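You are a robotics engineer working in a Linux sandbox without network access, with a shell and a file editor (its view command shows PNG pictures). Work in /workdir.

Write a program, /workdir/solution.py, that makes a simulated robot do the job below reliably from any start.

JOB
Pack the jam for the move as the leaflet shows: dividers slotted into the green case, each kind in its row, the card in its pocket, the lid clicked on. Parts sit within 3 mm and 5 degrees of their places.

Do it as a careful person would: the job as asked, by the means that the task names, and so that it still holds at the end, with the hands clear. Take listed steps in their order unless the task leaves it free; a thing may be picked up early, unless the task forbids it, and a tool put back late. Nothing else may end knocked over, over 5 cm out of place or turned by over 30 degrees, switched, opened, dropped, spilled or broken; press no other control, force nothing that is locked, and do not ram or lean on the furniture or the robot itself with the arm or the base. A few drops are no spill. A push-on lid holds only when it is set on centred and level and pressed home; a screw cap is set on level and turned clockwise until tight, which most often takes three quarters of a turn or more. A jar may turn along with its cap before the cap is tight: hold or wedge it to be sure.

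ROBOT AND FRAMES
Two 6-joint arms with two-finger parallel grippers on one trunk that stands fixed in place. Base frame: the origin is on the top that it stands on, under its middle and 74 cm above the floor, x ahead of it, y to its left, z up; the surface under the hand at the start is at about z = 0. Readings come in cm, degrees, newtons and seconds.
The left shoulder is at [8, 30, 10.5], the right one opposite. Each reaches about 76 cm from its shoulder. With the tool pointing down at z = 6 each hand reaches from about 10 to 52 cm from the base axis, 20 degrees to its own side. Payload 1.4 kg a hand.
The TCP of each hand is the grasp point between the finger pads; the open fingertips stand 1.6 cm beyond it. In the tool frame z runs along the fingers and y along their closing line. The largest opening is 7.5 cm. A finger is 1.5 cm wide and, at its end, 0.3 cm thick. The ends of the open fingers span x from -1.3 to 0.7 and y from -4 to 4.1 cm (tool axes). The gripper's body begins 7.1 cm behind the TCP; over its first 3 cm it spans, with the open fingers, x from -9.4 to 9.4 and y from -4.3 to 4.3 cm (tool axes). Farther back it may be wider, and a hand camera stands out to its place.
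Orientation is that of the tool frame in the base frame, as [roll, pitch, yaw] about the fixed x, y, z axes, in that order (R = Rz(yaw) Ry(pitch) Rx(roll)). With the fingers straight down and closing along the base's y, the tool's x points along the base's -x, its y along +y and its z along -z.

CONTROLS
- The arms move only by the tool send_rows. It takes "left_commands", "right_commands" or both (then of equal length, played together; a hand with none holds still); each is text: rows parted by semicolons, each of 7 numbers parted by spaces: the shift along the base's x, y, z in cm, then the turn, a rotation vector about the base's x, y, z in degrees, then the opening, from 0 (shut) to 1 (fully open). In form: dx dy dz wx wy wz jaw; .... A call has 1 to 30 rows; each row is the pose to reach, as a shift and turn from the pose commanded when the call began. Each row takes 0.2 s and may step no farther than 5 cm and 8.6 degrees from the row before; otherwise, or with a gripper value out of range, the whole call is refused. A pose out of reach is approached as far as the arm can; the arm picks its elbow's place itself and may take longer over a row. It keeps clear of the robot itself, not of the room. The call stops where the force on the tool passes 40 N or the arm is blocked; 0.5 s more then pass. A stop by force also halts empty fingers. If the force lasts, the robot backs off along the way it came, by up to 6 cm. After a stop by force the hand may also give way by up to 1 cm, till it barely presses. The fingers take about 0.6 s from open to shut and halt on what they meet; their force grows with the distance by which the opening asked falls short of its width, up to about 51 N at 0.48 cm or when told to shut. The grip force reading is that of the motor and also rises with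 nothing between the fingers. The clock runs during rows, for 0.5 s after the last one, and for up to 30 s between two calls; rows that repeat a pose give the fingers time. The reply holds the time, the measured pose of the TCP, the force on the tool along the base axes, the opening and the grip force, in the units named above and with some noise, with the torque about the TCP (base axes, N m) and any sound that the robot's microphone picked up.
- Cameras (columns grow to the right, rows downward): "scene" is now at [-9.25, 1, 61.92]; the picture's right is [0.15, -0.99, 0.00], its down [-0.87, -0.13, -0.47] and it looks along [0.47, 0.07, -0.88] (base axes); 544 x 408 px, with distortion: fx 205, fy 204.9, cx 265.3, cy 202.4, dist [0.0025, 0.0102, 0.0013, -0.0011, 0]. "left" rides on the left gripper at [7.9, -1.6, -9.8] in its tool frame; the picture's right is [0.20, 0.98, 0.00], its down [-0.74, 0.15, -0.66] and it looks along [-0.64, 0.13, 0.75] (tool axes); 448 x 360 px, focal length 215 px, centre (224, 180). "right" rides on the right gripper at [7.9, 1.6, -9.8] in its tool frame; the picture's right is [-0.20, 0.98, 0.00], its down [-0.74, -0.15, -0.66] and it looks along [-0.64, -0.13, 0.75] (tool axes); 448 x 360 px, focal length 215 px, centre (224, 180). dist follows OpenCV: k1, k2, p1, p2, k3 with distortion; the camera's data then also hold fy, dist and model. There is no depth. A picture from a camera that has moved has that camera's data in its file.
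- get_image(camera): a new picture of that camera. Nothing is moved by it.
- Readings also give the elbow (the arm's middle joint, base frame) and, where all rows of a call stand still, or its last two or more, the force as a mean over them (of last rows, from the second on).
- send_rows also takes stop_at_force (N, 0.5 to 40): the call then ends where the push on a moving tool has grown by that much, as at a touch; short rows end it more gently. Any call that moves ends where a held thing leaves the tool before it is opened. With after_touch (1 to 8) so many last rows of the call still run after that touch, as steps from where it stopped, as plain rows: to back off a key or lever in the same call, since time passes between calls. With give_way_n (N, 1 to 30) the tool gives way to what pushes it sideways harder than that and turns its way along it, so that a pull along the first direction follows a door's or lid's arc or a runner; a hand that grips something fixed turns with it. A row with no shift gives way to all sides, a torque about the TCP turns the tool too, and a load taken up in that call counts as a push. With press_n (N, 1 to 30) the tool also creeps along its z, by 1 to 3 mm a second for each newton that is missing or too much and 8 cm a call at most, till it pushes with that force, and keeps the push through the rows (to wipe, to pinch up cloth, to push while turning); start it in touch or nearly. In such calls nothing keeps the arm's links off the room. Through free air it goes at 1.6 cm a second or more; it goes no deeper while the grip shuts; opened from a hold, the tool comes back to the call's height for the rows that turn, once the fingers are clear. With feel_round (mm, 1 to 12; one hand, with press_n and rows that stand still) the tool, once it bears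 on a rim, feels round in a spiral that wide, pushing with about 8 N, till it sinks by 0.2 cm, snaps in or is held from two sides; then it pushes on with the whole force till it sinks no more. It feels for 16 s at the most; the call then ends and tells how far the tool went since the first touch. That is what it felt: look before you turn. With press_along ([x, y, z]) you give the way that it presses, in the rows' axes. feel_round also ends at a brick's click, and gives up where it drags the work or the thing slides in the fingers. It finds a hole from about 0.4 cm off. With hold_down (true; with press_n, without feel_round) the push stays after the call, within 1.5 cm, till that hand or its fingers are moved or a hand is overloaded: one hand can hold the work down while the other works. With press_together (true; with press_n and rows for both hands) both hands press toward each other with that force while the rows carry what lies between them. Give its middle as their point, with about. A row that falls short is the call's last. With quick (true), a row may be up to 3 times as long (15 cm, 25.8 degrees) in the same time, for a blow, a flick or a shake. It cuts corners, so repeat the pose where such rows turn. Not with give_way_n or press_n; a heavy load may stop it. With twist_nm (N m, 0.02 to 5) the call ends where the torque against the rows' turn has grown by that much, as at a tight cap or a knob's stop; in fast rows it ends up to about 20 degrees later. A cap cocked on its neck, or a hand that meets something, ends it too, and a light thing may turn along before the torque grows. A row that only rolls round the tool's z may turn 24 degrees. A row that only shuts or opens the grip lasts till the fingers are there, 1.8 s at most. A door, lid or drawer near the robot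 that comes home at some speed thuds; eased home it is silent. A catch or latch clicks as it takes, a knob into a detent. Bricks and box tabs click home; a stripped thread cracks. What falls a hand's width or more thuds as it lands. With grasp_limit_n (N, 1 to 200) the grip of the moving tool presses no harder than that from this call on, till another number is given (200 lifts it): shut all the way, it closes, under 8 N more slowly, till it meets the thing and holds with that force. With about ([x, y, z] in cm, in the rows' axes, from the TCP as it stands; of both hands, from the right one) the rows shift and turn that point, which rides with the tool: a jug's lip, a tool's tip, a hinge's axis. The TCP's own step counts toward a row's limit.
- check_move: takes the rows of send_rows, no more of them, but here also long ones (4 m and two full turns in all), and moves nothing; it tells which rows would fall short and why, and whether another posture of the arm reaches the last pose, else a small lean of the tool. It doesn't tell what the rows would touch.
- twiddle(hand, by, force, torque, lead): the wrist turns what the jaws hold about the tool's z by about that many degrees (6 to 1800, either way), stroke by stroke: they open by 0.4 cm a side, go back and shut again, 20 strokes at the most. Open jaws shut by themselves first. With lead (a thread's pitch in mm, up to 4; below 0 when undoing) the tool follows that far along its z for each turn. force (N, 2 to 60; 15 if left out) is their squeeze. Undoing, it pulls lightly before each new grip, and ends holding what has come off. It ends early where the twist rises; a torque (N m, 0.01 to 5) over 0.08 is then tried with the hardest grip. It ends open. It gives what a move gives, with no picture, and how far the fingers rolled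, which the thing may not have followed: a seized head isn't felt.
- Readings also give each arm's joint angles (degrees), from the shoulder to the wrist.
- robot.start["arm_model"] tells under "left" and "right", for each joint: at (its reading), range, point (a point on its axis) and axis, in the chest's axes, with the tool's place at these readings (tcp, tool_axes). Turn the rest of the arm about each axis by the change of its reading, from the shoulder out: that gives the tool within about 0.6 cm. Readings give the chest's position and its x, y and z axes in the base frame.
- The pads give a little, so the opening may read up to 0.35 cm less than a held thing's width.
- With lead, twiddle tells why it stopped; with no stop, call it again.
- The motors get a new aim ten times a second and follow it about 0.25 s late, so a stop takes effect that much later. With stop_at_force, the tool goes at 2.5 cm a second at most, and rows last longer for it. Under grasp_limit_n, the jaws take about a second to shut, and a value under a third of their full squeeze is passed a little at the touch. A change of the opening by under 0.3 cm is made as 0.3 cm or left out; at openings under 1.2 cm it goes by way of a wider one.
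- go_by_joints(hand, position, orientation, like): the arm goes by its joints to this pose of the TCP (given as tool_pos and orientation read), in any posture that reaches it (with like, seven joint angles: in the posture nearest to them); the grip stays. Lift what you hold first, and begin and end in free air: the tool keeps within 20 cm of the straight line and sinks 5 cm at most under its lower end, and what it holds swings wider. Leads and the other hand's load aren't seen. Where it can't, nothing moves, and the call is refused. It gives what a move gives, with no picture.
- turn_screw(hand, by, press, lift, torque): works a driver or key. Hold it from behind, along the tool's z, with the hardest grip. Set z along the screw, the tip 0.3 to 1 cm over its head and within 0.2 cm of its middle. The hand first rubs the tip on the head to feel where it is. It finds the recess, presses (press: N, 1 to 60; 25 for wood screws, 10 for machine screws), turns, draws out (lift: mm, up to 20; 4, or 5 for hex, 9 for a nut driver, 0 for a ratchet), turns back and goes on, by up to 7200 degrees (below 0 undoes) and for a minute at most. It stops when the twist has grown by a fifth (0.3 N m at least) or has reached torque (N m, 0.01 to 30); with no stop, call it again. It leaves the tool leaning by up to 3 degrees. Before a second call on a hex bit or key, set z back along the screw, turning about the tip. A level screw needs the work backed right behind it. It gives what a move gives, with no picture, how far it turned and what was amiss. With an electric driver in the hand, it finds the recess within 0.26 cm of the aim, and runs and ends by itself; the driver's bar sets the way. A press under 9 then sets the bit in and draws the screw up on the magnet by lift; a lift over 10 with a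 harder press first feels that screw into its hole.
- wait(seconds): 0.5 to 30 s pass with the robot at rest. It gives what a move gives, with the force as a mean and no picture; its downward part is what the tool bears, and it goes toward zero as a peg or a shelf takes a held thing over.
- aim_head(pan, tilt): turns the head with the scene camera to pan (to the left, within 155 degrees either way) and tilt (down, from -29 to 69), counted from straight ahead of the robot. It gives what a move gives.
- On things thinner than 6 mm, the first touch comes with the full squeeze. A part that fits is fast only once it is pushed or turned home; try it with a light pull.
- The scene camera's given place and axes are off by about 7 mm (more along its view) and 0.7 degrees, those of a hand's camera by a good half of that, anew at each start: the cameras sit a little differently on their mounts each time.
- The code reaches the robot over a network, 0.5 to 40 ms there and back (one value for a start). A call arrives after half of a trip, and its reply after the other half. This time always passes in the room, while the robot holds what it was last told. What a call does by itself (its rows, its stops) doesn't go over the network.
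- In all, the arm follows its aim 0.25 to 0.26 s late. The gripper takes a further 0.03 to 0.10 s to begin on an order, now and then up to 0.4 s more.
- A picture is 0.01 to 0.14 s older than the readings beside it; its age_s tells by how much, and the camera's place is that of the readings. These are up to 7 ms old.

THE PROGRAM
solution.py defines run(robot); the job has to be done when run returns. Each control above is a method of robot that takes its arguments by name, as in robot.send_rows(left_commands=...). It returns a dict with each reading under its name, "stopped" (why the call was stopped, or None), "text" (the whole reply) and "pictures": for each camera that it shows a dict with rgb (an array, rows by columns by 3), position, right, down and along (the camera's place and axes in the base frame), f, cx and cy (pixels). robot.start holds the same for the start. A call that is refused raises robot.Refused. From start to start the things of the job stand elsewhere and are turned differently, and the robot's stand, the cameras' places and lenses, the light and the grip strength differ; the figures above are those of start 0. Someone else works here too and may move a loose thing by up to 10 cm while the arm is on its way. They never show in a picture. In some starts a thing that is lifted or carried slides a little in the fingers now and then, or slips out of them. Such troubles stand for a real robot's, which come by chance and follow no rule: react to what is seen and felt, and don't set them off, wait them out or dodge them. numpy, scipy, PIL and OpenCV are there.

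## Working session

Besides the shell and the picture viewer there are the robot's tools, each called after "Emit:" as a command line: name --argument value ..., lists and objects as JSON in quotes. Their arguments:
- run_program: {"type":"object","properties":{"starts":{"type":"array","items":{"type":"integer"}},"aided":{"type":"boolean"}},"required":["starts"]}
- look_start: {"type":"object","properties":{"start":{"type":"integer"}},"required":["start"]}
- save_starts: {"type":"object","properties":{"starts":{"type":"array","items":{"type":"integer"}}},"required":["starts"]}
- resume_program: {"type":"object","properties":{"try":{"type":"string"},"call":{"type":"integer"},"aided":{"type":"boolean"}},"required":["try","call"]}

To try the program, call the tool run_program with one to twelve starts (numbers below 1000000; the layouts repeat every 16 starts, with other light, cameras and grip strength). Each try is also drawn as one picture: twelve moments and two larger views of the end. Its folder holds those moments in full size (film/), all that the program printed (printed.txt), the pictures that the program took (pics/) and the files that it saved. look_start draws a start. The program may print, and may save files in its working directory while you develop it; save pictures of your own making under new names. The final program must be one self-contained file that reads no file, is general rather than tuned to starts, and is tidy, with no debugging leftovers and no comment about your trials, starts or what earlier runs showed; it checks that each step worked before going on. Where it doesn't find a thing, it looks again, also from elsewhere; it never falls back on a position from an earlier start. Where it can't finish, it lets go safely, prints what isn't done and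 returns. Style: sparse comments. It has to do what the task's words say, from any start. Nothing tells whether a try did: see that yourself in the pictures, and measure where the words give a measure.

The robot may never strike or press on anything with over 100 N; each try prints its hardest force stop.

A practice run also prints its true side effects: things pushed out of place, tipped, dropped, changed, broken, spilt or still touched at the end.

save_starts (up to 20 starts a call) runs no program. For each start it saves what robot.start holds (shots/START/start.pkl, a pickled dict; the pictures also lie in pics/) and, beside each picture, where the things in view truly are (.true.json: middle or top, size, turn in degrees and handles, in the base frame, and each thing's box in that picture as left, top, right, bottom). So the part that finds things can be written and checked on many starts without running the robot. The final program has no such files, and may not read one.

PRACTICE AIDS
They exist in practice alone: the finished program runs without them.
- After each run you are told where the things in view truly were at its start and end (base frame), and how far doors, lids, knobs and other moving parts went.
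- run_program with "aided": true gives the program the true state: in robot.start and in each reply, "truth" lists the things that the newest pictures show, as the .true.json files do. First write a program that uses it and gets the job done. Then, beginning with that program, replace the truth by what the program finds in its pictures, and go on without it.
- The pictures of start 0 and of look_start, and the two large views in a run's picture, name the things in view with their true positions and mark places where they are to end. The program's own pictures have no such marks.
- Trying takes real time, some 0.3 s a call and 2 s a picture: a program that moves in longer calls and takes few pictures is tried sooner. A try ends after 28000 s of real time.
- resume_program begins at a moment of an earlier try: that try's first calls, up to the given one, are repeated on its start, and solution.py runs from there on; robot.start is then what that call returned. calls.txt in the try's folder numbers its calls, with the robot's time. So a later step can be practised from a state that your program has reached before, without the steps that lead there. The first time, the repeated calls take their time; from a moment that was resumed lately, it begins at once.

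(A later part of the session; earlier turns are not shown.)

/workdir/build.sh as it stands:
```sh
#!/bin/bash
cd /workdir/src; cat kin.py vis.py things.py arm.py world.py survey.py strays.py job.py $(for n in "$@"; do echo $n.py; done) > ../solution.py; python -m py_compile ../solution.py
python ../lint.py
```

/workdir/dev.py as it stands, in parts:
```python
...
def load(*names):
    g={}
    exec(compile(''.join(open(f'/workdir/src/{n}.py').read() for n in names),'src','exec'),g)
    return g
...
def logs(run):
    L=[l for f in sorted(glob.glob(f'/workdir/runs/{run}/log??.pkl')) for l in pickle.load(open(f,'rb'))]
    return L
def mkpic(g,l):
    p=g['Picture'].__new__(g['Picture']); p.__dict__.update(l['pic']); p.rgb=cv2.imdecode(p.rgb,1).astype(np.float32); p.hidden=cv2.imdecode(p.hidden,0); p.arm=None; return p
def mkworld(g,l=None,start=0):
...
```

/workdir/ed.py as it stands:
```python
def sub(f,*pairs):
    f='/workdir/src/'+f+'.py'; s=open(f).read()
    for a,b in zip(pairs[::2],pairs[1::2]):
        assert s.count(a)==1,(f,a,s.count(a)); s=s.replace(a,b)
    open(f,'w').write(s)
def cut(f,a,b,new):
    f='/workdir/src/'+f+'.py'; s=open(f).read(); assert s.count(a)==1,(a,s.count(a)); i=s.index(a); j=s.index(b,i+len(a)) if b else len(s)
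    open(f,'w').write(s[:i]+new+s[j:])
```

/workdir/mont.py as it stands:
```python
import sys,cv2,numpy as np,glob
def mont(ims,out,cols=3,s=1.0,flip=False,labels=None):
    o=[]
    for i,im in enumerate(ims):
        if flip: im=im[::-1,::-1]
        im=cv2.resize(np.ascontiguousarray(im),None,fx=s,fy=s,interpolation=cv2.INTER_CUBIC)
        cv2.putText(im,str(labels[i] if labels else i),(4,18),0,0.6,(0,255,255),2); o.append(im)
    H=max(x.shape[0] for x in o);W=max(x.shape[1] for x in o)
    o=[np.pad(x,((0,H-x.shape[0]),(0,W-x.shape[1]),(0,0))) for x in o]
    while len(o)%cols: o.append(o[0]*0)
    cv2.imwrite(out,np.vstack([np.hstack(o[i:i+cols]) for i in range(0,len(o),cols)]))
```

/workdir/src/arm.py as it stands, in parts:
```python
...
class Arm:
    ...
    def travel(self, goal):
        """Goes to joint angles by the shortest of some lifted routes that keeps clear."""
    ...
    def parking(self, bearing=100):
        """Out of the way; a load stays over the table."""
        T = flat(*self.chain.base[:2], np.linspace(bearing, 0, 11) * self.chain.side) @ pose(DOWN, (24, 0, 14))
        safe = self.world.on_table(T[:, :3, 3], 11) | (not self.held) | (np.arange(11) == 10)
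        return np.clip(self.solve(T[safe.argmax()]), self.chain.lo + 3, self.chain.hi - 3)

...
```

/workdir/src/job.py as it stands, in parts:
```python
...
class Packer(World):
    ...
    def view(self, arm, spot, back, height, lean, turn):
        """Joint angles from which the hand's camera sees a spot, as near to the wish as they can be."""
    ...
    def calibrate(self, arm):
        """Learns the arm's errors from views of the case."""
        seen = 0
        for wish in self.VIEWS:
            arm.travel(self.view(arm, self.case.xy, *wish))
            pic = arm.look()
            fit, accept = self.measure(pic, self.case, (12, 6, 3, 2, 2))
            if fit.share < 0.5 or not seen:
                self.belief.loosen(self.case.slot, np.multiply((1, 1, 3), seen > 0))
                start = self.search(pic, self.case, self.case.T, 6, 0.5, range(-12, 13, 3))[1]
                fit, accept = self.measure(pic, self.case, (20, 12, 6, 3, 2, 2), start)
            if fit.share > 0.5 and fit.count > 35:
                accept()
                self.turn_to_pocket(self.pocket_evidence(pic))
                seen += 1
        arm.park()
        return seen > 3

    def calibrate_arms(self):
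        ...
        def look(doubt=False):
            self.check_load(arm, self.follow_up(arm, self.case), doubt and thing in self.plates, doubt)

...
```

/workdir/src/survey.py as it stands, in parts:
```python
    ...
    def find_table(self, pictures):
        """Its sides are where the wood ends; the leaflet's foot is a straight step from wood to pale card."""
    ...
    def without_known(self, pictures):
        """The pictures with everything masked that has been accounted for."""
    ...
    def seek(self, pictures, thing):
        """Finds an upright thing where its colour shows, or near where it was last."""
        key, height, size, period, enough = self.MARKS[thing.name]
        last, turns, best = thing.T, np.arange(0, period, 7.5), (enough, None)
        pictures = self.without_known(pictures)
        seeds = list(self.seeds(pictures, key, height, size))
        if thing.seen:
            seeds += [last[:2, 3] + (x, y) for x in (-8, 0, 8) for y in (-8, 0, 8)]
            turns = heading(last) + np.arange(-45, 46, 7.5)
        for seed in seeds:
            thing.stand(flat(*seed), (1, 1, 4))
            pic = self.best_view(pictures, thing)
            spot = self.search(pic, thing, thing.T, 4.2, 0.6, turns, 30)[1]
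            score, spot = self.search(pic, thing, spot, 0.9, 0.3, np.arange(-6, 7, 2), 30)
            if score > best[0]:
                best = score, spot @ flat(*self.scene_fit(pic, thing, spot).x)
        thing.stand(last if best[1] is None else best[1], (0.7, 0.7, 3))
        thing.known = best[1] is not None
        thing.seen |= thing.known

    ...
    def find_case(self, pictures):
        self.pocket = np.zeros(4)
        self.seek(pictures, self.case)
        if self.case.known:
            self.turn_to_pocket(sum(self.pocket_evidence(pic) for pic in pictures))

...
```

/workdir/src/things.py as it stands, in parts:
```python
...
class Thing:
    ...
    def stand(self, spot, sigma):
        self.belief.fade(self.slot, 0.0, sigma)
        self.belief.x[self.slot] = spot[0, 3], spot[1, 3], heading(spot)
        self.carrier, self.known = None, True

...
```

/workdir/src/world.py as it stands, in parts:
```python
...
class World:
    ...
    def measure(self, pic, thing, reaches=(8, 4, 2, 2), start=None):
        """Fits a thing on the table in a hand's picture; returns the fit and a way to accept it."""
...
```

```bash
cd /workdir; cat src/arm.py; cat src/dbg.py | head -128
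```

```text
# ---------------------------------------------------------------- arms

PAD, TIP = np.array([-0.05, 0, 0.85]), np.array([0.45, 0, 1.55])


class Trouble(Exception):
    pass


class Lost(Trouble):
    def __init__(self, thing, how='is not where it was'):
        super().__init__('the %s %s' % (thing.name, how))
        self.thing = thing


def fingers(points, width):
    """Points of the +y finger, given from its pad, on both fingers."""
    points = np.add(points, [0, width / 2, 0])
    return np.vstack([points, points * [1, -1, 1]])


class Arm:
    """Moves one arm. Joint angles q are as read; poses are the best guess of the true ones."""
    STIFFNESS = np.array([80, 80, 80, 10, 10, 10])
    FRICTION = np.array([0.25, 0.25, 0.3, 0.3, 0.35, 0.45])
    PLAY = np.array([0.14, 0, 0, 0, 0.06, 0.03])
    RIPPLE = np.array([0.07, 0.08, 0.1, 0.15, 0.12, 0.15])
    SHAKE = np.outer(np.linspace(0.6, 0, 6) * [1, -1, 1, -1, 1, -1], [1, 1, -1, 1, 1, 1])
    MOUNT = pose(Rotation.from_matrix([[-0.2028, -0.7385, -0.643], [0.9792, -0.153, -0.1332],
                                       [0, -0.6567, 0.7541]]).as_matrix(), [7.86, 1.62, -9.72])
    FINGER = np.array([(0.57, 0.28, 1.52), (0.6, 0.75, -1.23), (0.62, 2.53, -5.5), (0.62, 2.53, -7),
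                       (0.32, 0.01, 1.55), (-0.98, -0.03, 0.97), (-5.67, 0.28, -4.22)])
    FINGER_SKIN = np.array([(0.45, 0.28, 1.5), (0.45, 0, 1.5), (-1, 0.35, 0.95), (0.6, 0.5, 0.2), (0.6, 0.75, -1.2),
                            (0.6, 1.3, -2.6), (0.6, 1.9, -4), (0.6, 2.5, -5.5), (-2, 0.5, -0.2), (-3.2, 0.8, -1.5),
                            (-4.4, 1.3, -2.9), (-5.7, 1.8, -4.2), (-2.5, 2, -4.5)])
    BODY = np.array([(x, y, -8.2, 2.2) for x in (-1.5, -7) for y in (-4, 0, 4)]
                    + [(-4.4, 0, -11.5, 4.5), (-4.4, 0, -16, 4), (3, 0, -11.5, 1.5)])

    # Detours: a height, and the share of the way toward a distance from the shoulder.
    ROUTES = [(0, 0, 28), (2, 0, 28), (4, 0, 28), (3, 0.5, 28), (7, 0, 28), (7, 0.5, 28), (7, 1, 28), (12, 0, 28),
              (12, 1, 28), (17, 1, 28), (4, 0.5, 18), (4, 1, 18)]

    def __init__(self, world, name):
        self.world, self.name, self.belief = world, name, world.belief
        self.chain = Chain(world.robot.start['arm_model'][name])
        self.slot = self.belief.add(np.r_[np.zeros(12), 0.3, 0.15, 0.9, np.zeros(6)],
                                    np.r_[[4] * 6, [0.5] * 9, self.RIPPLE])
        self.mount = self.MOUNT
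        if name == 'left':
            self.mount = np.diag([1, -1, 1, 1]) @ self.MOUNT @ np.diag([-1, 1, 1, 1])
        self.read(world.robot.start)
        self.aim, self.command, self.q_seen = self.chain.fk(self.q), self.q, self.q
        self.jaw, self.squeeze, self.held, self.held_width = 1.0, 200, None, 0.0
        self.slack, self.bias, self.lift, self.failures = np.zeros(6), np.zeros(6), 0.0, []

    def read(self, reply):
        R = Rotation.from_euler('xyz', reply[self.name + '_orientation'], degrees=True).as_matrix()
        self.q = self.chain.ik(pose(R, reply[self.name + '_tool_pos']))
        self.width, self.force = reply[self.name + '_width'], np.array(reply[self.name + '_force'])

    # The true joint angles differ from the readings by offsets, slopes, sag and a local ripple.

    def error(self, q, x=None):
        x = self.belief.x[self.slot] if x is None else x
        T, joints = self.chain.links(q)
        reach = norm((joints - self.chain.base)[..., :2])
        mass = 0.82 * reach[..., 3] + 0.18 * norm((T[..., :3, 3] - self.chain.base)[..., :2])
        lever = np.stack([mass + 0.6 * reach[..., 1], mass - reach[..., 1], mass - reach[..., 2]], -1)
        sag = (x[..., 12:15] * lever / [40, 25, 8]) @ np.eye(6)[1:4]
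        return x[..., :6] + x[..., 6:12] * (q - [0, 10, 90, 70, 0, 0]) / 60 + sag + x[..., 15:]

    def true_q(self, x=None):
        return self.q + self.error(self.q, x) - self.PLAY * self.slack

    @property
    def T(self):
        return self.chain.fk(self.true_q())

    def forward(self, q):
        return self.chain.links(q + self.error(q))

    def solve(self, T):
        q = self.chain.ik(T)
        return q - self.error(q - self.belief.x[self.slot[:6]])

    def solve_leaning(self, T, pivot, margin=1.5, most=45):
        """Joint angles for poses T, leant outward about `pivot` (tool frame) as far as reach needs."""
        point = T[..., :3, :3] @ pivot + T[..., :3, 3]
        away = point - self.chain.base
        bearing = spin(2, np.degrees(np.arctan2(away[..., 1], away[..., 0])))[..., None, :, :]
        leans = most * np.linspace(0, 1, 16) ** 2
        R = bearing @ spin(1, -leans) @ np.swapaxes(bearing, -1, -2) @ T[..., None, :3, :3]
        q = self.solve(pose(R, point[..., None, :] - R @ pivot))
        ok = self.chain.margin(q) > margin
        first = ok.argmax(-1)
        return (np.take_along_axis(q, first[..., None, None], -2)[..., 0, :],
                np.where(ok.any(-1), leans[first], np.inf))

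    def hand(self, width):
        """Centres and radii of spheres that stand for the hand, in the tool frame."""
        tips = fingers(self.FINGER_SKIN, width)
        hand = np.vstack([np.c_[tips, np.zeros(len(tips))], self.BODY, np.r_[self.mount[:3, 3] + [0.4, 0, -0.8], 1.9]])
        return hand[:, :3], hand[:, 3]

    def spheres(self, q, width):
        """Centres and radii for the hand, then the same for the upper arm, the forearm and the wrist."""
        (T, joints), (hand, radii) = self.forward(q), self.hand(width)
        steps = np.linspace(0, 1, 5)[:, None]
        links = np.concatenate([joints[..., i:i + 1, :] * (1 - steps) + joints[..., i + 1:i + 2, :] * steps
                                for i in range(3)], -2)
        return apply(T, hand), radii, links, 4.5

    def clearance(self, q, width=None, ignore=(), load=None, floor=0.0):
        """Least distance of the arm and its load (points in the tool frame) from everything else."""
        hand, radii, links, thickness = self.spheres(q, self.width if width is None else width)
        if load is not None:
            hand = np.concatenate([hand, apply(self.forward(q)[0], load)], -2)
            radii = np.r_[radii, np.zeros(len(load))]
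        own = norm(hand[..., None, :] - links[..., None, :4, :]).min(-1) - thickness - 1
        room = np.minimum(np.minimum(self.world.room(hand, ignore, self), own), hand[..., 2] - floor) - radii
        far = self.world.room(links[..., 3:, :], ignore, self) - thickness
        return np.minimum(room.min(-1), far.min(-1))

    def strain(self, q):
        """How awkward postures are; infinite at the joints' limits."""
        margin = self.chain.margin(q)
        return np.where(margin > 2, 4 / np.maximum(margin, 2) + (q[..., 4] / 30) ** 2 + (q[..., 5] / 127) ** 2, np.inf)

    def misgiving(self, tool):
        """An extra cost for tool poses like those at which a grasp has failed."""
        return sum(6 * np.exp(-(((tool - T) / [1, 1, 1, 5]) ** 2).sum((-1, -2))) for T in self.failures)

    def load(self):
        return apply(self.held.local, self.held.skin) if self.held else None

    # Motion

    def give(self, q):
        """How far the soft joints yield to each newton that the pads bear, in degrees."""
        height = (self.chain.fk(q[..., None, :] + np.eye(7, 6) * 1e-3) @ np.r_[PAD, 1])[..., 2]
        return np.degrees(np.degrees(height[..., :6] - height[..., 6:]) * 10 / self.STIFFNESS)

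    def send(self, path, lift=None):
        """Commands rows of joint angles and upward forces; returns why the robot stopped, if it did."""
        lift = np.full(len(path), self.lift) if lift is None else lift
        aims = np.clip(path + self.give(path) * lift[:, None], self.chain.lo + 0.3, self.chain.hi - 0.3)
        for chunk in np.array_split(np.arange(len(path)), -(-len(path) // 20)):
            part, poses, before = path[chunk], moved(self.chain.fk(aims[chunk]), self.bias), self.q
            rows = np.c_[gap(self.aim, poses), np.full(len(part), self.jaw)]
            text = '; '.join(' '.join('%.3f' % value for value in row) for row in rows)
            reply = self.world.robot.send_rows(**{self.name + '_commands': text})
            self.world.note(reply)
            for step in np.diff(np.vstack([before, part[:-3], self.q]), axis=0):
                self.slack = np.clip(self.slack + step / np.maximum(self.PLAY, 0.05), -1, 1)
            stop = reply['stopped'] or next((key for key in reply if 'out of reach' in key), None)
            if stop:
                self.aim, self.command, self.bias = self.chain.fk(self.q), self.q, np.zeros(6)
            else:
                self.aim, self.command = poses[-1], part[-1]
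            for arm in self.world.arms:
                told = arm is self and 'left the tool' in (stop or '')
                if arm.held and (told or arm.width < max(arm.held_width - 0.6, 0.07)):
                    raise Lost(arm.drop(), 'slipped out of the fingers')
            if stop:
                return stop
        return None

    def drop(self):
        thing, self.held, self.lift = self.held, None, 0.0
        thing.lose()
        self.open_to(self.width + 1.4)
        return thing

    def follow(self, waypoints, speed):
        """Eases through joint waypoints, leading each joint by its friction."""
        knots = np.vstack([self.command, waypoints])
        fine = np.linspace(0, len(knots) - 1, 30 * len(knots))
        dense = np.stack([np.interp(fine, np.arange(len(knots)), column) for column in knots.T], 1)
        poses = self.chain.fk(dense)
        steps = gap(poses[:-1], poses[1:])
        length = np.r_[0, np.cumsum(np.maximum(norm(steps[:, :3]), norm(steps[:, 3:]) / 1.8) / speed + 1e-9)]
        rows = np.arange(int(length[-1]) + 3)
        pace = np.cumsum(np.minimum(np.minimum(rows + 1, len(rows) - rows), 2.5))
        path = np.stack([np.interp(pace / pace[-1] * length[-1], length, column) for column in dense.T], 1)
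        trend = path - np.vstack([self.q, self.q, self.q, path])[:len(path)]
        return self.send(path + (self.FRICTION + self.PLAY) * np.tanh(trend / 0.1))

    def line(self, T, pivot=np.zeros(3), speed=2.0):
        """Takes `pivot` (tool frame) straight to its place at pose T, leaning only where it must."""
        start = self.T @ pose(p=pivot)
        step = gap(start, T @ pose(p=pivot))
        parts = np.linspace(0, 1, int(norm(step[:3]) + norm(step[3:]) / 5) + 2)[1:]
        poses = np.array([moved(start, step * part) for part in parts]) @ pose(p=-pivot)
        path, lean = self.solve_leaning(poses, pivot)
        if np.isinf(lean).any():
            raise Trouble('the %s arm is at the end of its reach' % self.name)
        return self.follow(path, speed)

    def short_of(self, q):
        return norm(gap(self.chain.fk(self.q), self.chain.fk(q)) / [1, 1, 1, 3, 3, 3]) > 0.6

    def realign(self):
        """After a stop the robot's own aim is uncertain; in free air it is where the shaken arm comes to rest."""
        if self.short_of(self.command) and not self.send(self.command + self.SHAKE):
            self.aim = moved(self.aim, gap(self.chain.fk(self.command), self.chain.fk(self.q)))
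            self.follow([self.command], 1.0)

    def settle(self, T, pivot=np.zeros(3), within=0.08, tries=4):
        """Shakes the joints free of their friction until the readings put the tool at T."""
        goal = self.solve_leaning(T, pivot)[0]
        want = self.chain.fk(goal)
        if self.short_of(goal):
            self.line(T, pivot)
        for attempt in range(tries + 1):
            now = self.chain.fk(self.q - self.PLAY * self.slack)
            off = norm(gap(now @ pose(p=pivot), want @ pose(p=pivot)) * [1, 1, 0.6, 0.1, 0.1, 0.13])
            if off < within or attempt == tries:
                return off
            self.bias = self.bias + np.clip(0.7 * gap(now, want), -0.3, 0.3) * (attempt > 0)
            self.send(goal + self.SHAKE)

    def travel(self, goal):
        """Goes to joint angles by the shortest of some lifted routes that keeps clear."""
        def lifted(q, height, pull, radius):
            T = self.forward(q)[0]
            inward = (self.chain.base - T[:3, 3]) * [1, 1, 0]
            T = pose(p=UP * height + inward * pull * (1 - radius / norm(inward))) @ T
            via, lean = self.solve_leaning(T, np.zeros(3), 3)
            return via if np.isfinite(lean) else q

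        best, load, ignore = (-np.inf, None), self.load(), [self.held]
        ends = self.clearance(np.array([self.q, goal]), None, ignore, load, JAR_TOP)
        for route in self.ROUTES:
            knots = np.array([self.q, lifted(self.q, *route), lifted(goal, *route), goal])
            path = np.vstack([np.linspace(a, b, n) for a, b, n in zip(knots, knots[1:], (6, 40, 6))])
            tips = self.forward(path)[0][:, :3, 3]
            wanted = np.minimum(2.0, np.minimum(ends[0] - 0.2 + 0.2 * norm(tips - tips[0]),
                                                ends[1] - 0.2 + 0.2 * norm(tips - tips[-1])))
            spare = (self.clearance(path, None, ignore, load, JAR_TOP) - wanted).min()
            if spare > best[0]:
                best = spare, knots
            if spare >= 0:
                break
        if best[0] < -1.2:
            raise Trouble('the %s arm has no free way' % self.name)
        self.bias = np.zeros(6)
        stop = self.follow(best[1][1:], 3.0 if self.held else 4.0)
        if stop:
            raise Trouble('the %s arm was stopped: %s' % (self.name, stop))
        self.realign()

    def open_to(self, width, squeeze=200):
        limit = {'grasp_limit_n': squeeze} if squeeze != self.squeeze else {}
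        self.jaw, self.squeeze = min(width / 7.5, 1.0), squeeze
        rows = '; '.join(['0 0 0 0 0 0 %.3f' % self.jaw] * 2)
        self.world.note(self.world.robot.send_rows(**{self.name + '_commands': rows}, **limit))

    def parking(self, bearing=100):
        """Out of the way; a load stays over the table."""
        T = flat(*self.chain.base[:2], np.linspace(bearing, 0, 11) * self.chain.side) @ pose(DOWN, (24, 0, 14))
        safe = self.world.on_table(T[:, :3, 3], 11) | (not self.held) | (np.arange(11) == 10)
        return np.clip(self.solve(T[safe.argmax()]), self.chain.lo + 3, self.chain.hi - 3)

    def park(self, bearing=100):
        if np.abs(self.parking(bearing) - self.q).max() > 8:
            self.travel(self.parking(bearing))

    # The hand camera

    def calibrate_camera(self):
        """Finds how the camera sits on its mount from the fingers' edges at three openings."""
        start, prior, x = self.mount, np.diag([0.35, 0.35, 0.5, 0.35, 0.35, 0.35]) ** 2, np.zeros(6)
        near = -self.chain.side
        for width in (7.5, 4.2, 1.6):
            self.open_to(width)
            pic = self.world.picture(self.name)
            edges = [(a, b, n, side) for a, b, n in ((0, 1, 12), (1, 2, 24)) for side in (1, -1)]
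            edges += [(6, 5, 24, -near), (5, 4, 3, -near)] * (width > 3.5) + [(6, 5, 24, near)] * (width > 7)
            points, ways = [], []
            for a, b, n, side in edges:
                a, b = (self.FINGER[[a, b]] + [0, self.width / 2, 0]) * [1, side, 1]
                points.append(a + np.linspace(0.12, 0.88, n)[:, None] * (b - a))
                ways.append(np.tile((b - a) / norm(b - a) * side, (n, 1)))
            points, ways = np.vstack(points), np.vstack(ways)

            def place(y):
                return inv(start @ twist(x + y))

            fit = Fit(pic, lambda y, _: [(dark, points, picture_normals(pic, place(y), points, ways)[1])],
                      place, prior, (25, 20, 14, 10, 5, 3, 2) if not x.any() else (6, 3, 2))
            if fit.share > 0.5:
                x, prior = x + fit.x, fit.cov + np.eye(6) * 1e-5
        self.mount = start @ twist(x)
        return x.any()

    def look(self):
        """A picture from the hand, with the gripper masked."""
        pic = self.world.picture(self.name)
        self.belief.fade(self.slot[15:], 0.9 * np.exp(-norm(self.q - self.q_seen) / 30), self.RIPPLE)
        self.q_seen, pic.T, pic.arm = self.q, self.T @ self.mount, self
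        pic.hidden[283:] = 1
        F = self.FINGER
        for part in ([F[0], F[1], F[4], F[5], F[0] * [1, 0, 1], F[1] * [1, 0, 1], F[5] + [0, 0.35, 0], (-3, 0, -1.3)],
                     [F[1], F[2], F[3], F[6], F[1] * [1, 0, 1], F[3] * [1, 0, 1], (-3, 0, -1.3), (-5.7, 1.5, -5)]):
            for finger in np.split(fingers(part, self.width), 2):
                pic.hide(apply(inv(self.mount), finger), 2)
        return pic


import sys, pickle, time, traceback, functools
np.set_printoptions(precision=2, suppress=True, linewidth=190)
LOG, TRUTH, T0 = [], {}, time.time()
TN = {'case': 'jam case', 'rack': 'slotted block', 'lid': 'clear lid', 'card': 'fragile card'}
def truth_pose(t):
    T = flat(*t['centre'][:2], t['yaw'], t['foot_top_z'][0])
    return T @ shift(0, .6) if t['name'] == 'jam case' else T
def tr_of(th, tr=None):
    n = TN.get(th.name, th.name.replace(' jar', ' jam jar'))
    c = [t for t in (TRUTH.get('now') if tr is None else tr) or [] if t['name'] == n]
    mid = apply(th.T, UP * th.bulk[-1][2] / 2)
    return min(c, key=lambda t: norm(mid - t['centre'])) if c else None
def rel(w, th):
    """true - believed middle of a thing, relative to the case, in the case's axes; yaw error; true tilt"""
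    t, c = tr_of(th), tr_of(w.case) or TRUTH.get('case')
    if not t or not c: return ''
    TRUTH['case'] = c
    C = truth_pose(c); mid = apply(th.T, UP * th.bulk[-1][2] / 2)
    e = apply(inv(C), t['centre']) - apply(inv(w.case.T), mid)
    y = wrap(t['yaw'] - c['yaw'] - heading(th.T) + heading(w.case.T), 180) if 'jar' not in th.name else 0
    return ' | true %s err %s yaw %.1f tilt %.1f/%.1f' % (apply(inv(C), t['centre']), e, y, t['tilt'], tilt(th.T))
def off(th):
    t = tr_of(th, [t for l in LOG[-3:] for t in l['truth'] or []])
    return '| true %s tilt %.0f/%.0f' % (np.array(t['centre']) - apply(th.T, th.middle), t['tilt'], tilt(th.T)) if t else '| unseen'
class Spy:
    def __init__(s, r): s.r, s.start, s.n, s.clock = r, r.start, 0, 0
    def __getattr__(s, k):
        if k == 'Refused': return s.r.Refused
        def call(**a):
            s.n += 1; rep = getattr(s.r, k)(**a); s.clock = rep.get('clock', s.clock)
            if k == 'get_image': TRUTH['now'] = rep.get('truth')
            for l in rep.get('text', '').split('\n'):
                if 'sound' in l or 'heard' in l or 'click' in l: print('HEARD', s.n, l, rep['right_force'], rep['left_force'])
            for key in rep:
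                if 'out of reach' in key: print('SHORT', s.n, key[:150], str(rep[key])[:200])
            if rep.get('stopped'): print('STOP', s.n, rep['stopped'][:70])
            return rep
        return call
def state(w):
    return dict(things=[(t.known, t.T, t.carrier.name if t.carrier else None, t.local) for t in w.things], leaflet=w.leaflet, sides=w.sides,
                arms=[(a.q, a.width, a.mount, a.slack) for a in w.arms], x=w.belief.x.copy())
def hook(cls, name, after=None, before=None):
    f = getattr(cls, name)
    def g(*a, **k):
        if before: before(*a, **k)
        r = f(*a, **k)
        if after: after(r, *a, **k)
        return r
    setattr(cls, name, g)
def keep(w, pic, tag):
    pic.n = w.robot.n
    LOG.append(dict(tag=tag, n=w.robot.n, pic={k: (cv2.imencode('.png', v.astype(np.uint8))[1] if k in ('rgb', 'hidden') else v.copy()) for k, v in vars(pic).items() if k not in ('arm', 'n')}, truth=TRUTH.get('now'), state=state(w)))
    if len(LOG) % 50 == 0: flush()
def flush():
    i = (len(LOG) - 1) // 50; pickle.dump(LOG[50 * i:], open('log%02d.pkl' % i, 'wb'))
    if len(LOG) % 50 == 0:
        for l in LOG: l['pic'] = None
OUT, BRIEF = sys.stdout, []
class Tee:
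    f, line = open('debug.txt', 'w'), ''
    def write(s, x):
        s.f.write(x); s.line += x
        if s.line.endswith('\n'):
            if not s.line.startswith((' ', 'PLAN')): BRIEF.append(s.line)
            s.line = ''; s.f.flush()
    def flush(s): pass
def save(w):
    def pack(o): return {k: ('@', (w.things + w.arms + [Table]).index(v)) if isinstance(v, (Thing, Arm)) or v is Table else v for k, v in vars(o).items() if k not in ('world', 'belief', 'chain', 'shapes', 'robot', 'arms', 'things', 'plates', 'jars', 'troubles')}
    pickle.dump(dict(objs=[pack(o) for o in w.things + w.arms + [w, w.belief]], model=w.robot.start['arm_model']), open('ckpt_%d.pkl' % w.robot.n, 'wb'))
def restore(robot, run, n):
    d = pickle.load(open('/workdir/runs/%s/ckpt_%d.pkl' % (run, n), 'rb')); s = Spy(robot); s.start = dict(robot.start, arm_model=d['model']); s.n = n
    if 'left_tool_pos' not in s.start: s.start.update(robot.wait(seconds=0.5)); s.n += 1
    w = Packer(s); all_ = w.things + w.arms
    for o, v in zip(all_ + [w, w.belief], d['objs']):
        for k, x in v.items(): setattr(o, k, (all_ + [Table])[x[1]] if isinstance(x, tuple) and len(x) == 2 and isinstance(x[0], str) else x)
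    return w
def debug_run(robot, body, resume=None):
    sys.stdout = Tee()
    hook(Arm, 'look', lambda r, a: keep(a.world, r, a.name))
    hook(World, 'mask_arms', lambda r, w, p: p.arm or keep(w, p, 'scene'))
    hook(World, 'measure', lambda r, w, p, t, *a, **k: print('  %d see %s %s %s %.2f/%d' % (p.n, t.name, r[0].x[:6], r[0].x[6:], r[0].share, r[0].count)))
    hook(World, 'refit', lambda r, w, p, t, *a, **k: k or len(a) > 3 and a[3].any() or print('  %d refit %s %s %.2f/%d z %.2f%s' % (p.n, t.name, r[0].x, r[0].share, r[0].count, t.T[2, 3], rel(w, t))))
    hook(Arm, 'settle', lambda r, a, *x, **k: print('  settle %.2f lift %.2f' % (r, a.lift - a.give(a.q)[1:4] @ (a.q - a.command + a.give(a.q) * 0)[1:4] / (a.give(a.q)[1:4] ** 2).sum()), a.bias[:3]))
    hook(Packer, 'plan', lambda r, w, *a: print('PLAN %.1f %s %s %s t=%.0f/%.0f' % (r[0], r[1].name, r[2].name, r[4:], w.robot.clock, time.time() - T0)))
    hook(World, 'seek', lambda r, w, p, t: print(' SEEK %s %.2f' % (t.name, 0), t.known, w.belief.x[t.slot]))
    def res(a): return gap(a.chain.fk(a.command), a.chain.fk(a.q))
    hook(Arm, 'realign', lambda r, a: TRUTH['n'] != a.world.robot.n and print('REALIGN', TRUTH['n'], a.name, TRUTH['res'], res(a)), lambda a: (TRUTH.update(n=a.world.robot.n, res=res(a)), print('  arrive %s %.2f' % (a.name, norm(res(a) / [1, 1, 1, 3, 3, 3])))))
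    hook(Packer, 'relay', lambda r, w, *a: print('RELAY %.1f' % r[0], r[1].name, r[2].name, r[3].T[:3, 3], r[4:]))
    hook(Packer, 'check_load', lambda r, w, a, *x: norm(gap(TRUTH['l'], a.held.local) * [1, 1, 1, .1, .1, .1]) > .3 and print('SLID', w.robot.n, a.held.name, gap(TRUTH['l'], a.held.local)), lambda w, a, *x: TRUTH.update(l=a.held.local))
    hook(Stray, 'search', lambda r, s, *a: print(' STRAY', s.world.robot.n, s.thing.name, '%.2f' % r[2], apply(r[0], s.thing.middle), r[0][2, :3], 'spot', s.spot, 't=%.0f' % (time.time() - T0)))
    hook(Packer, 'locate', lambda r, w, t, s: print('LOCATED', w.robot.n, t.name, t.known and (apply(t.T, t.middle).round(1), t.T[2, :3].round(1), t.carrier and t.carrier.name), off(t)))
    hook(Packer, 'plan_rescue', lambda r, w, t, T: np.allclose(T, t.T) and print('RESCUE %.1f' % r[0], r[1].name, GRIPS[t.name].index(r[2]), r[2].pads[r[4], :3, 3], 'tilt %.0f' % tilt(r[2].at(t.T)[r[3], r[4]])))
    hook(Packer, 'plan_shove', lambda r, w, t: print('DRAG', w.robot.n, r[0].name, r[2][:2, 3], 'tilt %.0f' % tilt(r[1])))
    hook(Packer, 'plan_handover', lambda r, w, a, b, s: print('HANDOVER', w.robot.n, GRIPS[a.held.name].index(r[1]), r[0].round(), 't=%.0f' % (time.time() - T0)))
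    hook(Packer, 'pinpoint', lambda r, w, p, t, s, *o: print('  %d pin %s %.2f' % (p.n, t.name, s), gap(np.eye(4), inv(t.local) @ r), off(t)))
    hook(Packer, 'grasp', lambda r, w, a, *x: print(' GRASP', w.robot.n, a.width))
    hook(Packer, 'recover', None, lambda w, t, *a: print('TROUBLE', w.robot.n, t))
    hook(Packer, 'put', None, lambda w, a, s: print(' PUT', w.robot.n, 'width', a.width))
    hook(Packer, 'bring', None, lambda w, *a: (save(w), print(' CKPT', w.robot.n)))
    hook(Packer, 'look_around', None, lambda w, *a: (save(w), print(' CKPT', w.robot.n)))
    hook(Packer, 'misfit', lambda r, w, a, t, s, p=None: print(' REVIEW %d' % p.n if p else ' DONE' if apply(a.T, PAD)[2] > 9 else ' MISFIT' + ' held' * bool(a.held), t.name, r[0], '%.2f' % r[1], rel(w, t)))
    hook(Arm, 'drop', lambda r, a: print('DROP', a.world.robot.n, a.name, r.name, r.T[:3, 3], 'pad', apply(a.T, PAD)), lambda a: print('drop from', a.held.T[:3, 3]))
    w = restore(robot, *resume) if resume else Packer(Spy(robot))
    try: body(w)
    except Exception: print('Trace', ' '.join(l.strip() for l in traceback.format_exc().split('\n') if '~' not in l and '^' not in l)[-350:])
    finally:
        flush(); sys.stdout = OUT; open('brief.txt', 'w').write(''.join(BRIEF)); print(''.join(l for l in BRIEF if l.startswith(('GIVE', 'FINAL', 'Trace')))[-600:], sum(l.startswith('DROP') for l in BRIEF), 'drops', sum(l.startswith('TROUBLE') for l in BRIEF), 'troubles')
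        print('END t=%.0f/%.0f' % (w.robot.clock, time.time() - T0))
def final(w):
    tr = TRUTH.get('now') or []; c = [t for t in tr if t['name'] == 'jam case']
    if not c: return
    out = ''
    for t in tr:
        if t['name'] in ('jam case', 'slotted block', 'jam leaflet'): continue
        p = apply(inv(truth_pose(c[0])), t['centre'])
        if 'jar' in t['name']: want = np.round(p / CELL) * CELL * [1, 0, 0] + [0, {'c': CELL, 'p': 0, 'f': -CELL}[t['name'][0]], 3.8]
        else: want = {'w': [0, np.sign(p[1]) * 2.95, 2.6], 'b': [np.sign(p[0]) * 2.95, 0, 2.6], 'f': [0, -10.3, 3.8], 'c': [0, 0, 7.2]}[t['name'][0]]
        e = norm(p - want); out += ' %s%.0f' % (t['name'][0] + ('j' if 'jar' in t['name'] else ''), e * 100) + ('/%d' % t['tilt'] if t['tilt'] > 1 else '')
    print('FINAL', out)
def report(r, w, pictures):
    tr = [t for l in LOG if l['tag'] == 'scene' for t in l['truth'] or []]
    out = ''
    for th in [w.case, w.lid, w.plates[0]] + w.jars:
        t = tr_of(th, tr)
        if t: out += ' %.1f/%s' % (norm(truth_pose(t)[:2, 3] - th.xy), '%.0f' % wrap(t['yaw'] - heading(th.T), 360 if th is w.case else 180) if 'jar' not in th.name else (th.carrier is Table) * 'F') if th.known else ' --'
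    print(' SURVEY', w.pocket.round(), w.sides, out)
```

```bash
cd /workdir; cat ed.py; python - <<'E'
from ed import *
sub('survey', """        last, turns, best = thing.T, np.arange(0, period, 7.5), (enough, None)
        pictures = self.without_known(pictures)
""", """        last, turns, best = thing.T, np.arange(0, period, 7.5), (enough, None)
        thing.known = False
        pictures = self.without_known(pictures)
""")
E
grep -n "self.seek(" src/*.py; grep -n "def mkworld" -A25 dev.py; grep -n "def logs" -A12 dev.py; grep -n "def mkpic" -A12 dev.py;  grep -n "def load" -A12 dev.py
```

```text
def sub(f,*pairs):
    f='/workdir/src/'+f+'.py'; s=open(f).read()
    for a,b in zip(pairs[::2],pairs[1::2]):
        assert s.count(a)==1,(f,a,s.count(a)); s=s.replace(a,b)
    open(f,'w').write(s)
def cut(f,a,b,new):
    f='/workdir/src/'+f+'.py'; s=open(f).read(); assert s.count(a)==1,(a,s.count(a)); i=s.index(a); j=s.index(b,i+len(a)) if b else len(s)
    open(f,'w').write(s[:i]+new+s[j:])
src/job.py:121:            self.seek(pictures, self.case)
src/survey.py:187:        self.seek(pictures, self.case)
src/survey.py:198:                self.seek(pictures, thing)
src/survey.py:203:                self.seek(pictures, thing)
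18:def mkworld(g,l=None,start=0):
19-    class Rb: pass
20-    Rb.start=pickle.load(open(f'/workdir/shots/{start}/start.pkl','rb')); w=g['Packer'](Rb())
21-    if l:
22-        s=l['state']; w.belief.x=s['x'].copy(); w.leaflet=s['leaflet']; w.sides=s.get('sides',w.sides); by={'case':w.case,'rack':w.rack,'left':w.arms[0],'right':w.arms[1],None:None,'table':g['Table']}
23-        for a,(q,wd,m,sl) in zip(w.arms,s['arms']): a.q,a.width,a.mount,a.slack=q,wd,m,sl
24-        for t,(k,T,c,loc,*fl) in zip(w.things,s["things"]):
25-            t.known,t.seen,t.carrier,t.local=k,k,by[c],loc
26-            if c in('left','right'): by[c].held=t
27-    return w
28-def ckpt(g,run,n):
29-    d=pickle.load(open(f'/workdir/runs/{run}/ckpt_{n}.pkl','rb'))
30-    class Rb: pass
31-    Rb.start=dict(pickle.load(open('/workdir/shots/0/start.pkl','rb')),arm_model=d['model']); w=g['Packer'](Rb()); all_=w.things+w.arms
32-    for o,v in zip(all_+[w,w.belief],d['objs']):
33-        for k,x in v.items(): setattr(o,k,(all_+[g['Table']])[x[1]] if isinstance(x,tuple) and len(x)==2 and isinstance(x[0],str) else x)
34-    return w
13:def logs(run):
14-    L=[l for f in sorted(glob.glob(f'/workdir/runs/{run}/log??.pkl')) for l in pickle.load(open(f,'rb'))]
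15-    return L
16-def mkpic(g,l):
17-    p=g['Picture'].__new__(g['Picture']); p.__dict__.update(l['pic']); p.rgb=cv2.imdecode(p.rgb,1).astype(np.float32); p.hidden=cv2.imdecode(p.hidden,0); p.arm=None; return p
18-def mkworld(g,l=None,start=0):
19-    class Rb: pass
20-    Rb.start=pickle.load(open(f'/workdir/shots/{start}/start.pkl','rb')); w=g['Packer'](Rb())
21-    if l:
22-        s=l['state']; w.belief.x=s['x'].copy(); w.leaflet=s['leaflet']; w.sides=s.get('sides',w.sides); by={'case':w.case,'rack':w.rack,'left':w.arms[0],'right':w.arms[1],None:None,'table':g['Table']}
23-        for a,(q,wd,m,sl) in zip(w.arms,s['arms']): a.q,a.width,a.mount,a.slack=q,wd,m,sl
24-        for t,(k,T,c,loc,*fl) in zip(w.things,s["things"]):
25-            t.known,t.seen,t.carrier,t.local=k,k,by[c],loc
16:def mkpic(g,l):
17-    p=g['Picture'].__new__(g['Picture']); p.__dict__.update(l['pic']); p.rgb=cv2.imdecode(p.rgb,1).astype(np.float32); p.hidden=cv2.imdecode(p.hidden,0); p.arm=None; return p
18-def mkworld(g,l=None,start=0):
19-    class Rb: pass
20-    Rb.start=pickle.load(open(f'/workdir/shots/{start}/start.pkl','rb')); w=g['Packer'](Rb())
21-    if l:
22-        s=l['state']; w.belief.x=s['x'].copy(); w.leaflet=s['leaflet']; w.sides=s.get('sides',w.sides); by={'case':w.case,'rack':w.rack,'left':w.arms[0],'right':w.arms[1],None:None,'table':g['Table']}
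23-        for a,(q,wd,m,sl) in zip(w.arms,s['arms']): a.q,a.width,a.mount,a.slack=q,wd,m,sl
24-        for t,(k,T,c,loc,*fl) in zip(w.things,s["things"]):
25-            t.known,t.seen,t.carrier,t.local=k,k,by[c],loc
26-            if c in('left','right'): by[c].held=t
27-    return w
28-def ckpt(g,run,n):
4:def load(*names):
5-    g={}
6-    exec(compile(''.join(open(f'/workdir/src/{n}.py').read() for n in names),'src','exec'),g)
7-    return g
8-def gam(x,g=0.7): return (255*(np.clip(x,0,255)/255.)**g).astype(np.uint8)
9-def canvas(pic,s=2): return cv2.resize(gam(pic.rgb[:,:,::-1]),None,fx=s,fy=s,interpolation=cv2.INTER_CUBIC)
10-def dots(im,uv,col,s=2,r=1):
11-    for p in np.asarray(uv).reshape(-1,2):
12-        if np.abs(p).max()<5000: cv2.circle(im,tuple(np.rint(((p+0.5)*s-0.5)*16).astype(int)),int(r*16),col,-1,cv2.LINE_AA,4)
13-def logs(run):
14-    L=[l for f in sorted(glob.glob(f'/workdir/runs/{run}/log??.pkl')) for l in pickle.load(open(f,'rb'))]
15-    return L
16-def mkpic(g,l):
```

```bash
cd /workdir; cat > t68.py <<'E'
from dev import *
import numpy as np, sys
g=load('kin','vis','things','arm','world','survey','strays','job')
np.set_printoptions(precision=2,suppress=True,linewidth=200)
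for s in (76,34,53,60,78,79,80,81,82,83,84,85):
    L=[l for l in logs(f'043_start{s}') if l['tag']=='scene']
    w=mkworld(g); out=[]
    for i in range(0,min(len(L),9),3):
        pics=[mkpic(g,l) for l in L[i:i+3]]
        if i==0: w.find_table(pics); w.find_case(pics)
        else: w.seek(pics,w.case)
        tr=[t for l in L[i:i+3] for t in l['truth'] or [] if t['name']=='jam case']
        out.append((w.case.known,w.belief.x[w.case.slot].copy(), np.array(tr[0]['centre'][:2]) if tr else None))
    print(s,*out,flush=True)
    del L
E
timeout 560 python t68.py | sed 's/array//g'
```

```text
76 (True, ([29.11, -0.33, -1.2 ]), ([30.8, -1. ])) (True, ([29.08, -0.34, -1.18]), ([30.8, -1. ])) (True, ([29.08, -0.34, -1.18]), ([30.8, -1. ]))
34 (True, ([ 36.75, -16.11, 104.38]), ([ 37.5, -16.7])) (True, ([ 36.76, -16.11, 104.13]), ([ 37.5, -16.7])) (True, ([ 36.74, -16.11, 104.25]), ([ 37.5, -16.7]))
53 (True, ([ 24.09, -14.19, 286.11]), ([ 24.5, -16.1])) (True, ([ 24.12, -14.27, -73.85]), ([ 24.5, -16.1])) (True, ([ 24.13, -14.26, -73.8 ]), ([ 24.5, -16.1]))
60 (True, ([29.19, -0.46, -1.41]), ([30.8, -1. ])) (True, ([29.18, -0.44, -1.56]), ([30.8, -1. ])) (True, ([29.18, -0.48, -1.73]), ([30.8, -1. ]))
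78 (True, ([ 33.94,   7.3 , 270.87]), ([33.4,  7. ])) (True, ([ 33.93,   7.3 , -88.97]), ([33.4,  7. ])) (True, ([ 33.93,   7.33, -88.94]), ([33.4,  7. ]))
79 (True, ([ 36.1 ,   2.17, 255.63]), ([36. ,  2.5])) (True, ([  36.11,    2.21, -104.12]), ([36. ,  2.5])) (True, ([  36.14,    2.21, -104.41]), ([36. ,  2.5]))
80 (True, ([ 28.08,  14.43, 269.78]), ([27.1, 15.1])) (True, ([ 28.08,  14.4 , -89.69]), ([27.1, 15.1])) (True, ([ 28.1 ,  14.43, -89.95]), ([27.1, 15.1]))
81 (True, ([ 36.51, -16.81, 270.28]), ([ 35.5, -16.2])) (True, ([ 36.46, -16.85, -89.76]), ([ 35.5, -16.2])) (True, ([ 36.49, -16.85, -89.84]), ([ 35.5, -16.2]))
82 (True, ([ 37.2 , -16.16,  13.84]), ([ 37.5, -16.7])) (True, ([ 37.2 , -16.13,  13.68]), ([ 37.5, -16.7])) (True, ([ 37.21, -16.13,  13.52]), ([ 37.5, -16.7]))
83 (True, ([33.02, -3.37, 89.49]), ([35.4, -3.4])) (True, ([33.04, -3.35, 89.3 ]), ([35.4, -3.4])) (True, ([33.07, -3.35, 89.39]), ([35.4, -3.4]))
84 (True, ([ 37.96, -22.21, 277.31]), ([ 36.6, -21.4])) (True, ([ 38.01, -22.39, -82.55]), ([ 36.6, -21.4])) (True, ([ 38.03, -22.37, -82.32]), ([ 36.6, -21.4]))
85 (True, ([ 24.65, -15.15, 287.41]), ([ 24.5, -16.1])) (True, ([ 24.7 , -15.26, -72.57]), ([ 24.5, -16.1])) (True, ([ 24.7 , -15.26, -72.58]), ([ 24.5, -16.1]))
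```

```bash
cd /workdir; cat > t69.py <<'E'
from dev import *
import numpy as np, sys
g=load('kin','vis','things','arm','world','survey','strays','job')
w=mkworld(g); w.leaflet=(48,0,23)
for a in w.arms: a.q=a.parking()
for x in range(14,44,4):
    row=''
    for y in range(-34,35,6):
        w.case.stand(g['flat'](x,y,0),(1,1,1)); c=[]
        for a in w.arms:
            n=0
            for wish in w.VIEWS:
                try: w.view(a,w.case.xy,*wish); n+=1
                except g['Trouble']: pass
            c.append(n)
        row+=' %d%d'%tuple(c)
    print(x,row,flush=True)
E
timeout 500 python t69.py; ./build.sh dbg ex6
```

```text
14  13 23 23 55 56 56 55 55 55 33 32 32
18  63 63 73 65 66 67 76 76 66 56 36 36
22  75 75 75 76 77 77 77 77 67 57 57 57
26  76 76 76 77 77 77 77 77 77 67 67 67
30  77 77 77 77 77 77 77 77 77 77 77 77
34  77 77 77 77 77 77 77 77 77 77 77 77
38  77 77 77 77 77 77 77 77 77 77 77 77
42  77 77 77 77 77 77 77 77 77 77 77 77
ATTR? w sum 288
```

```bash
cd /workdir; grep -n "self.view(" -B6 -A6 src/*.py | cut -d/ -f2-
```

```text
job.py-94-        raise Trouble('the %s hand cannot get a view' % arm.name)
job.py-95-
job.py-96-    def calibrate(self, arm):
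job.py-97-        """Learns the arm's errors from views of the case."""
job.py-98-        seen = 0
job.py-99-        for wish in self.VIEWS:
job.py:100:            arm.travel(self.view(arm, self.case.xy, *wish))
job.py-101-            pic = arm.look()
job.py-102-            fit, accept = self.measure(pic, self.case, (12, 6, 3, 2, 2))
job.py-103-            if fit.share < 0.5 or not seen:
job.py-104-                self.belief.loosen(self.case.slot, np.multiply((1, 1, 3), seen > 0))
job.py-105-                start = self.search(pic, self.case, self.case.T, 6, 0.5, range(-12, 13, 3))[1]
job.py-106-                fit, accept = self.measure(pic, self.case, (20, 12, 6, 3, 2, 2), start)
--
job.py-390-        return arm
job.py-391-
job.py-392-    def look_over(self, spot):
job.py-393-        arm, views = self.onlooker(spot), []
job.py-394-        for wish in self.VIEWS_OF_STRAYS:
job.py-395-            with contextlib.suppress(Trouble):
job.py:396:                arm.travel(self.view(arm, spot, *wish))
job.py-397-                views.append(arm.look())
job.py-398-                if self.case.known and norm(self.case.xy - spot) < 25:
job.py-399-                    self.sight(views[-1], self.case)
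job.py-400-                self.mask_arms(views[-1])
job.py-401-        return views
job.py-402-
--
job.py-632-
job.py-633-    def check_seat(self, arm, thing, site):
job.py-634-        """Counts a site as filled once its thing is seen there; one that is off is set again."""
job.py-635-        off, share = self.misfit(arm, thing, site)
job.py-636-        for wish in self.VIEWS[:3]:
job.py-637-            if share < 0.6:
job.py:638:                arm.travel(self.view(arm, self.case.xy, *wish))
job.py-639-                off, share = max((off, share), self.misfit(arm, thing, site), key=lambda found: found[1])
job.py-640-        if share < 0.4:
job.py-641-            raise Lost(thing, 'is not seen in its place')
job.py-642-        site.tries += 1
job.py-643-        if thing is self.lid or norm(off[:3]) < (0.2 if thing in self.jars else 0.3) or site.tries > 2:
job.py-644-            site.thing = thing
--
job.py-647-    def review(self, sites):
job.py-648-        """Looks over the packed jars from several sides, and reopens the site of any that has been nudged."""
job.py-649-        offs = {site: [] for site in sites if site.thing in self.jars}
job.py-650-        for wish in self.VIEWS:
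job.py-651-            with contextlib.suppress(Trouble):
job.py-652-                arm = self.onlooker(self.case.xy)
job.py:653:                arm.travel(self.view(arm, self.case.xy, *wish))
job.py-654-                pic = self.follow_up(arm, self.case)
job.py-655-                for site in offs:
job.py-656-                    off, share = self.misfit(arm, site.thing, site, pic)
job.py-657-                    offs[site] += [off] * bool(share > 0.6)
job.py-658-        for site in offs:
job.py-659-            off = np.median(offs[site] or [np.zeros(6)], 0)
--
job.py-698-        for thing in things:
job.py-699-            if thing.carrier is Table:
job.py-700-                return self.rescue(thing)
job.py-701-        for thing, site in itertools.product(things, sites):
job.py-702-            if thing.carrier is self.case and not site.tries and np.allclose(thing.local, site.local, atol=0.1):
job.py-703-                arm = self.onlooker(self.case.xy)
job.py:704:                arm.travel(self.view(arm, self.case.xy, *self.VIEWS[0]))
job.py-705-                return self.check_seat(arm, thing, site)
job.py-706-        plan = self.plan(things, sites)
job.py-707-        if plan[0] > 9 and not things[0].carrier:
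job.py-708-            self.look_around()
job.py-709-            plan = min(self.plan(things, sites), self.relay(things, sites), key=lambda p: p[0])
job.py-710-        if np.isinf(plan[0]):
```

```bash
cd /workdir; python - <<'E'
from ed import *
cut('job', "        for wish in self.VIEWS:\n            arm.travel(self.view(arm, self.case.xy, *wish))\n            pic = arm.look()\n", "            fit, accept = self.measure(pic, self.case, (12, 6, 3, 2, 2))",
"""        for wish in self.VIEWS:
            try:
                arm.travel(self.view(arm, self.case.xy, *wish))
            except Trouble:
                continue
            pic = arm.look()
""")
sub('job', "        return seen > 3\n", "        return seen > 2\n")
E
sed -n 96,136p src/job.py; ./build.sh dbg ex6
```

```text
    def calibrate(self, arm):
        """Learns the arm's errors from views of the case."""
        seen = 0
        for wish in self.VIEWS:
            try:
                arm.travel(self.view(arm, self.case.xy, *wish))
            except Trouble:
                continue
            pic = arm.look()
            fit, accept = self.measure(pic, self.case, (12, 6, 3, 2, 2))
            if fit.share < 0.5 or not seen:
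                self.belief.loosen(self.case.slot, np.multiply((1, 1, 3), seen > 0))
                start = self.search(pic, self.case, self.case.T, 6, 0.5, range(-12, 13, 3))[1]
                fit, accept = self.measure(pic, self.case, (20, 12, 6, 3, 2, 2), start)
            if fit.share > 0.5 and fit.count > 35:
                accept()
                self.turn_to_pocket(self.pocket_evidence(pic))
                seen += 1
        arm.park()
        return seen > 2

    def calibrate_arms(self):
        """A calibration counts only if the scene camera finds the case unmoved after it; returns its last pictures."""
        belief, waiting, spot = self.belief, list(self.arms), self.case.xy
        for _ in range(6):
            prior = belief.save()
            done = self.case.known and self.calibrate(waiting[0])
            learnt, pictures = belief.save(), self.scene_pictures()
            self.seek(pictures, self.case)
            last, spot = spot, self.case.xy
            if done and self.case.known and norm(spot - last) < 1:
                belief.restore(learnt)
                waiting.pop(0)
            else:
                belief.restore(prior)
                self.find_case(pictures)
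            if not waiting:
                return pictures
        raise Trouble('the case is not found')

    # Planning
ATTR? w sum 288
```

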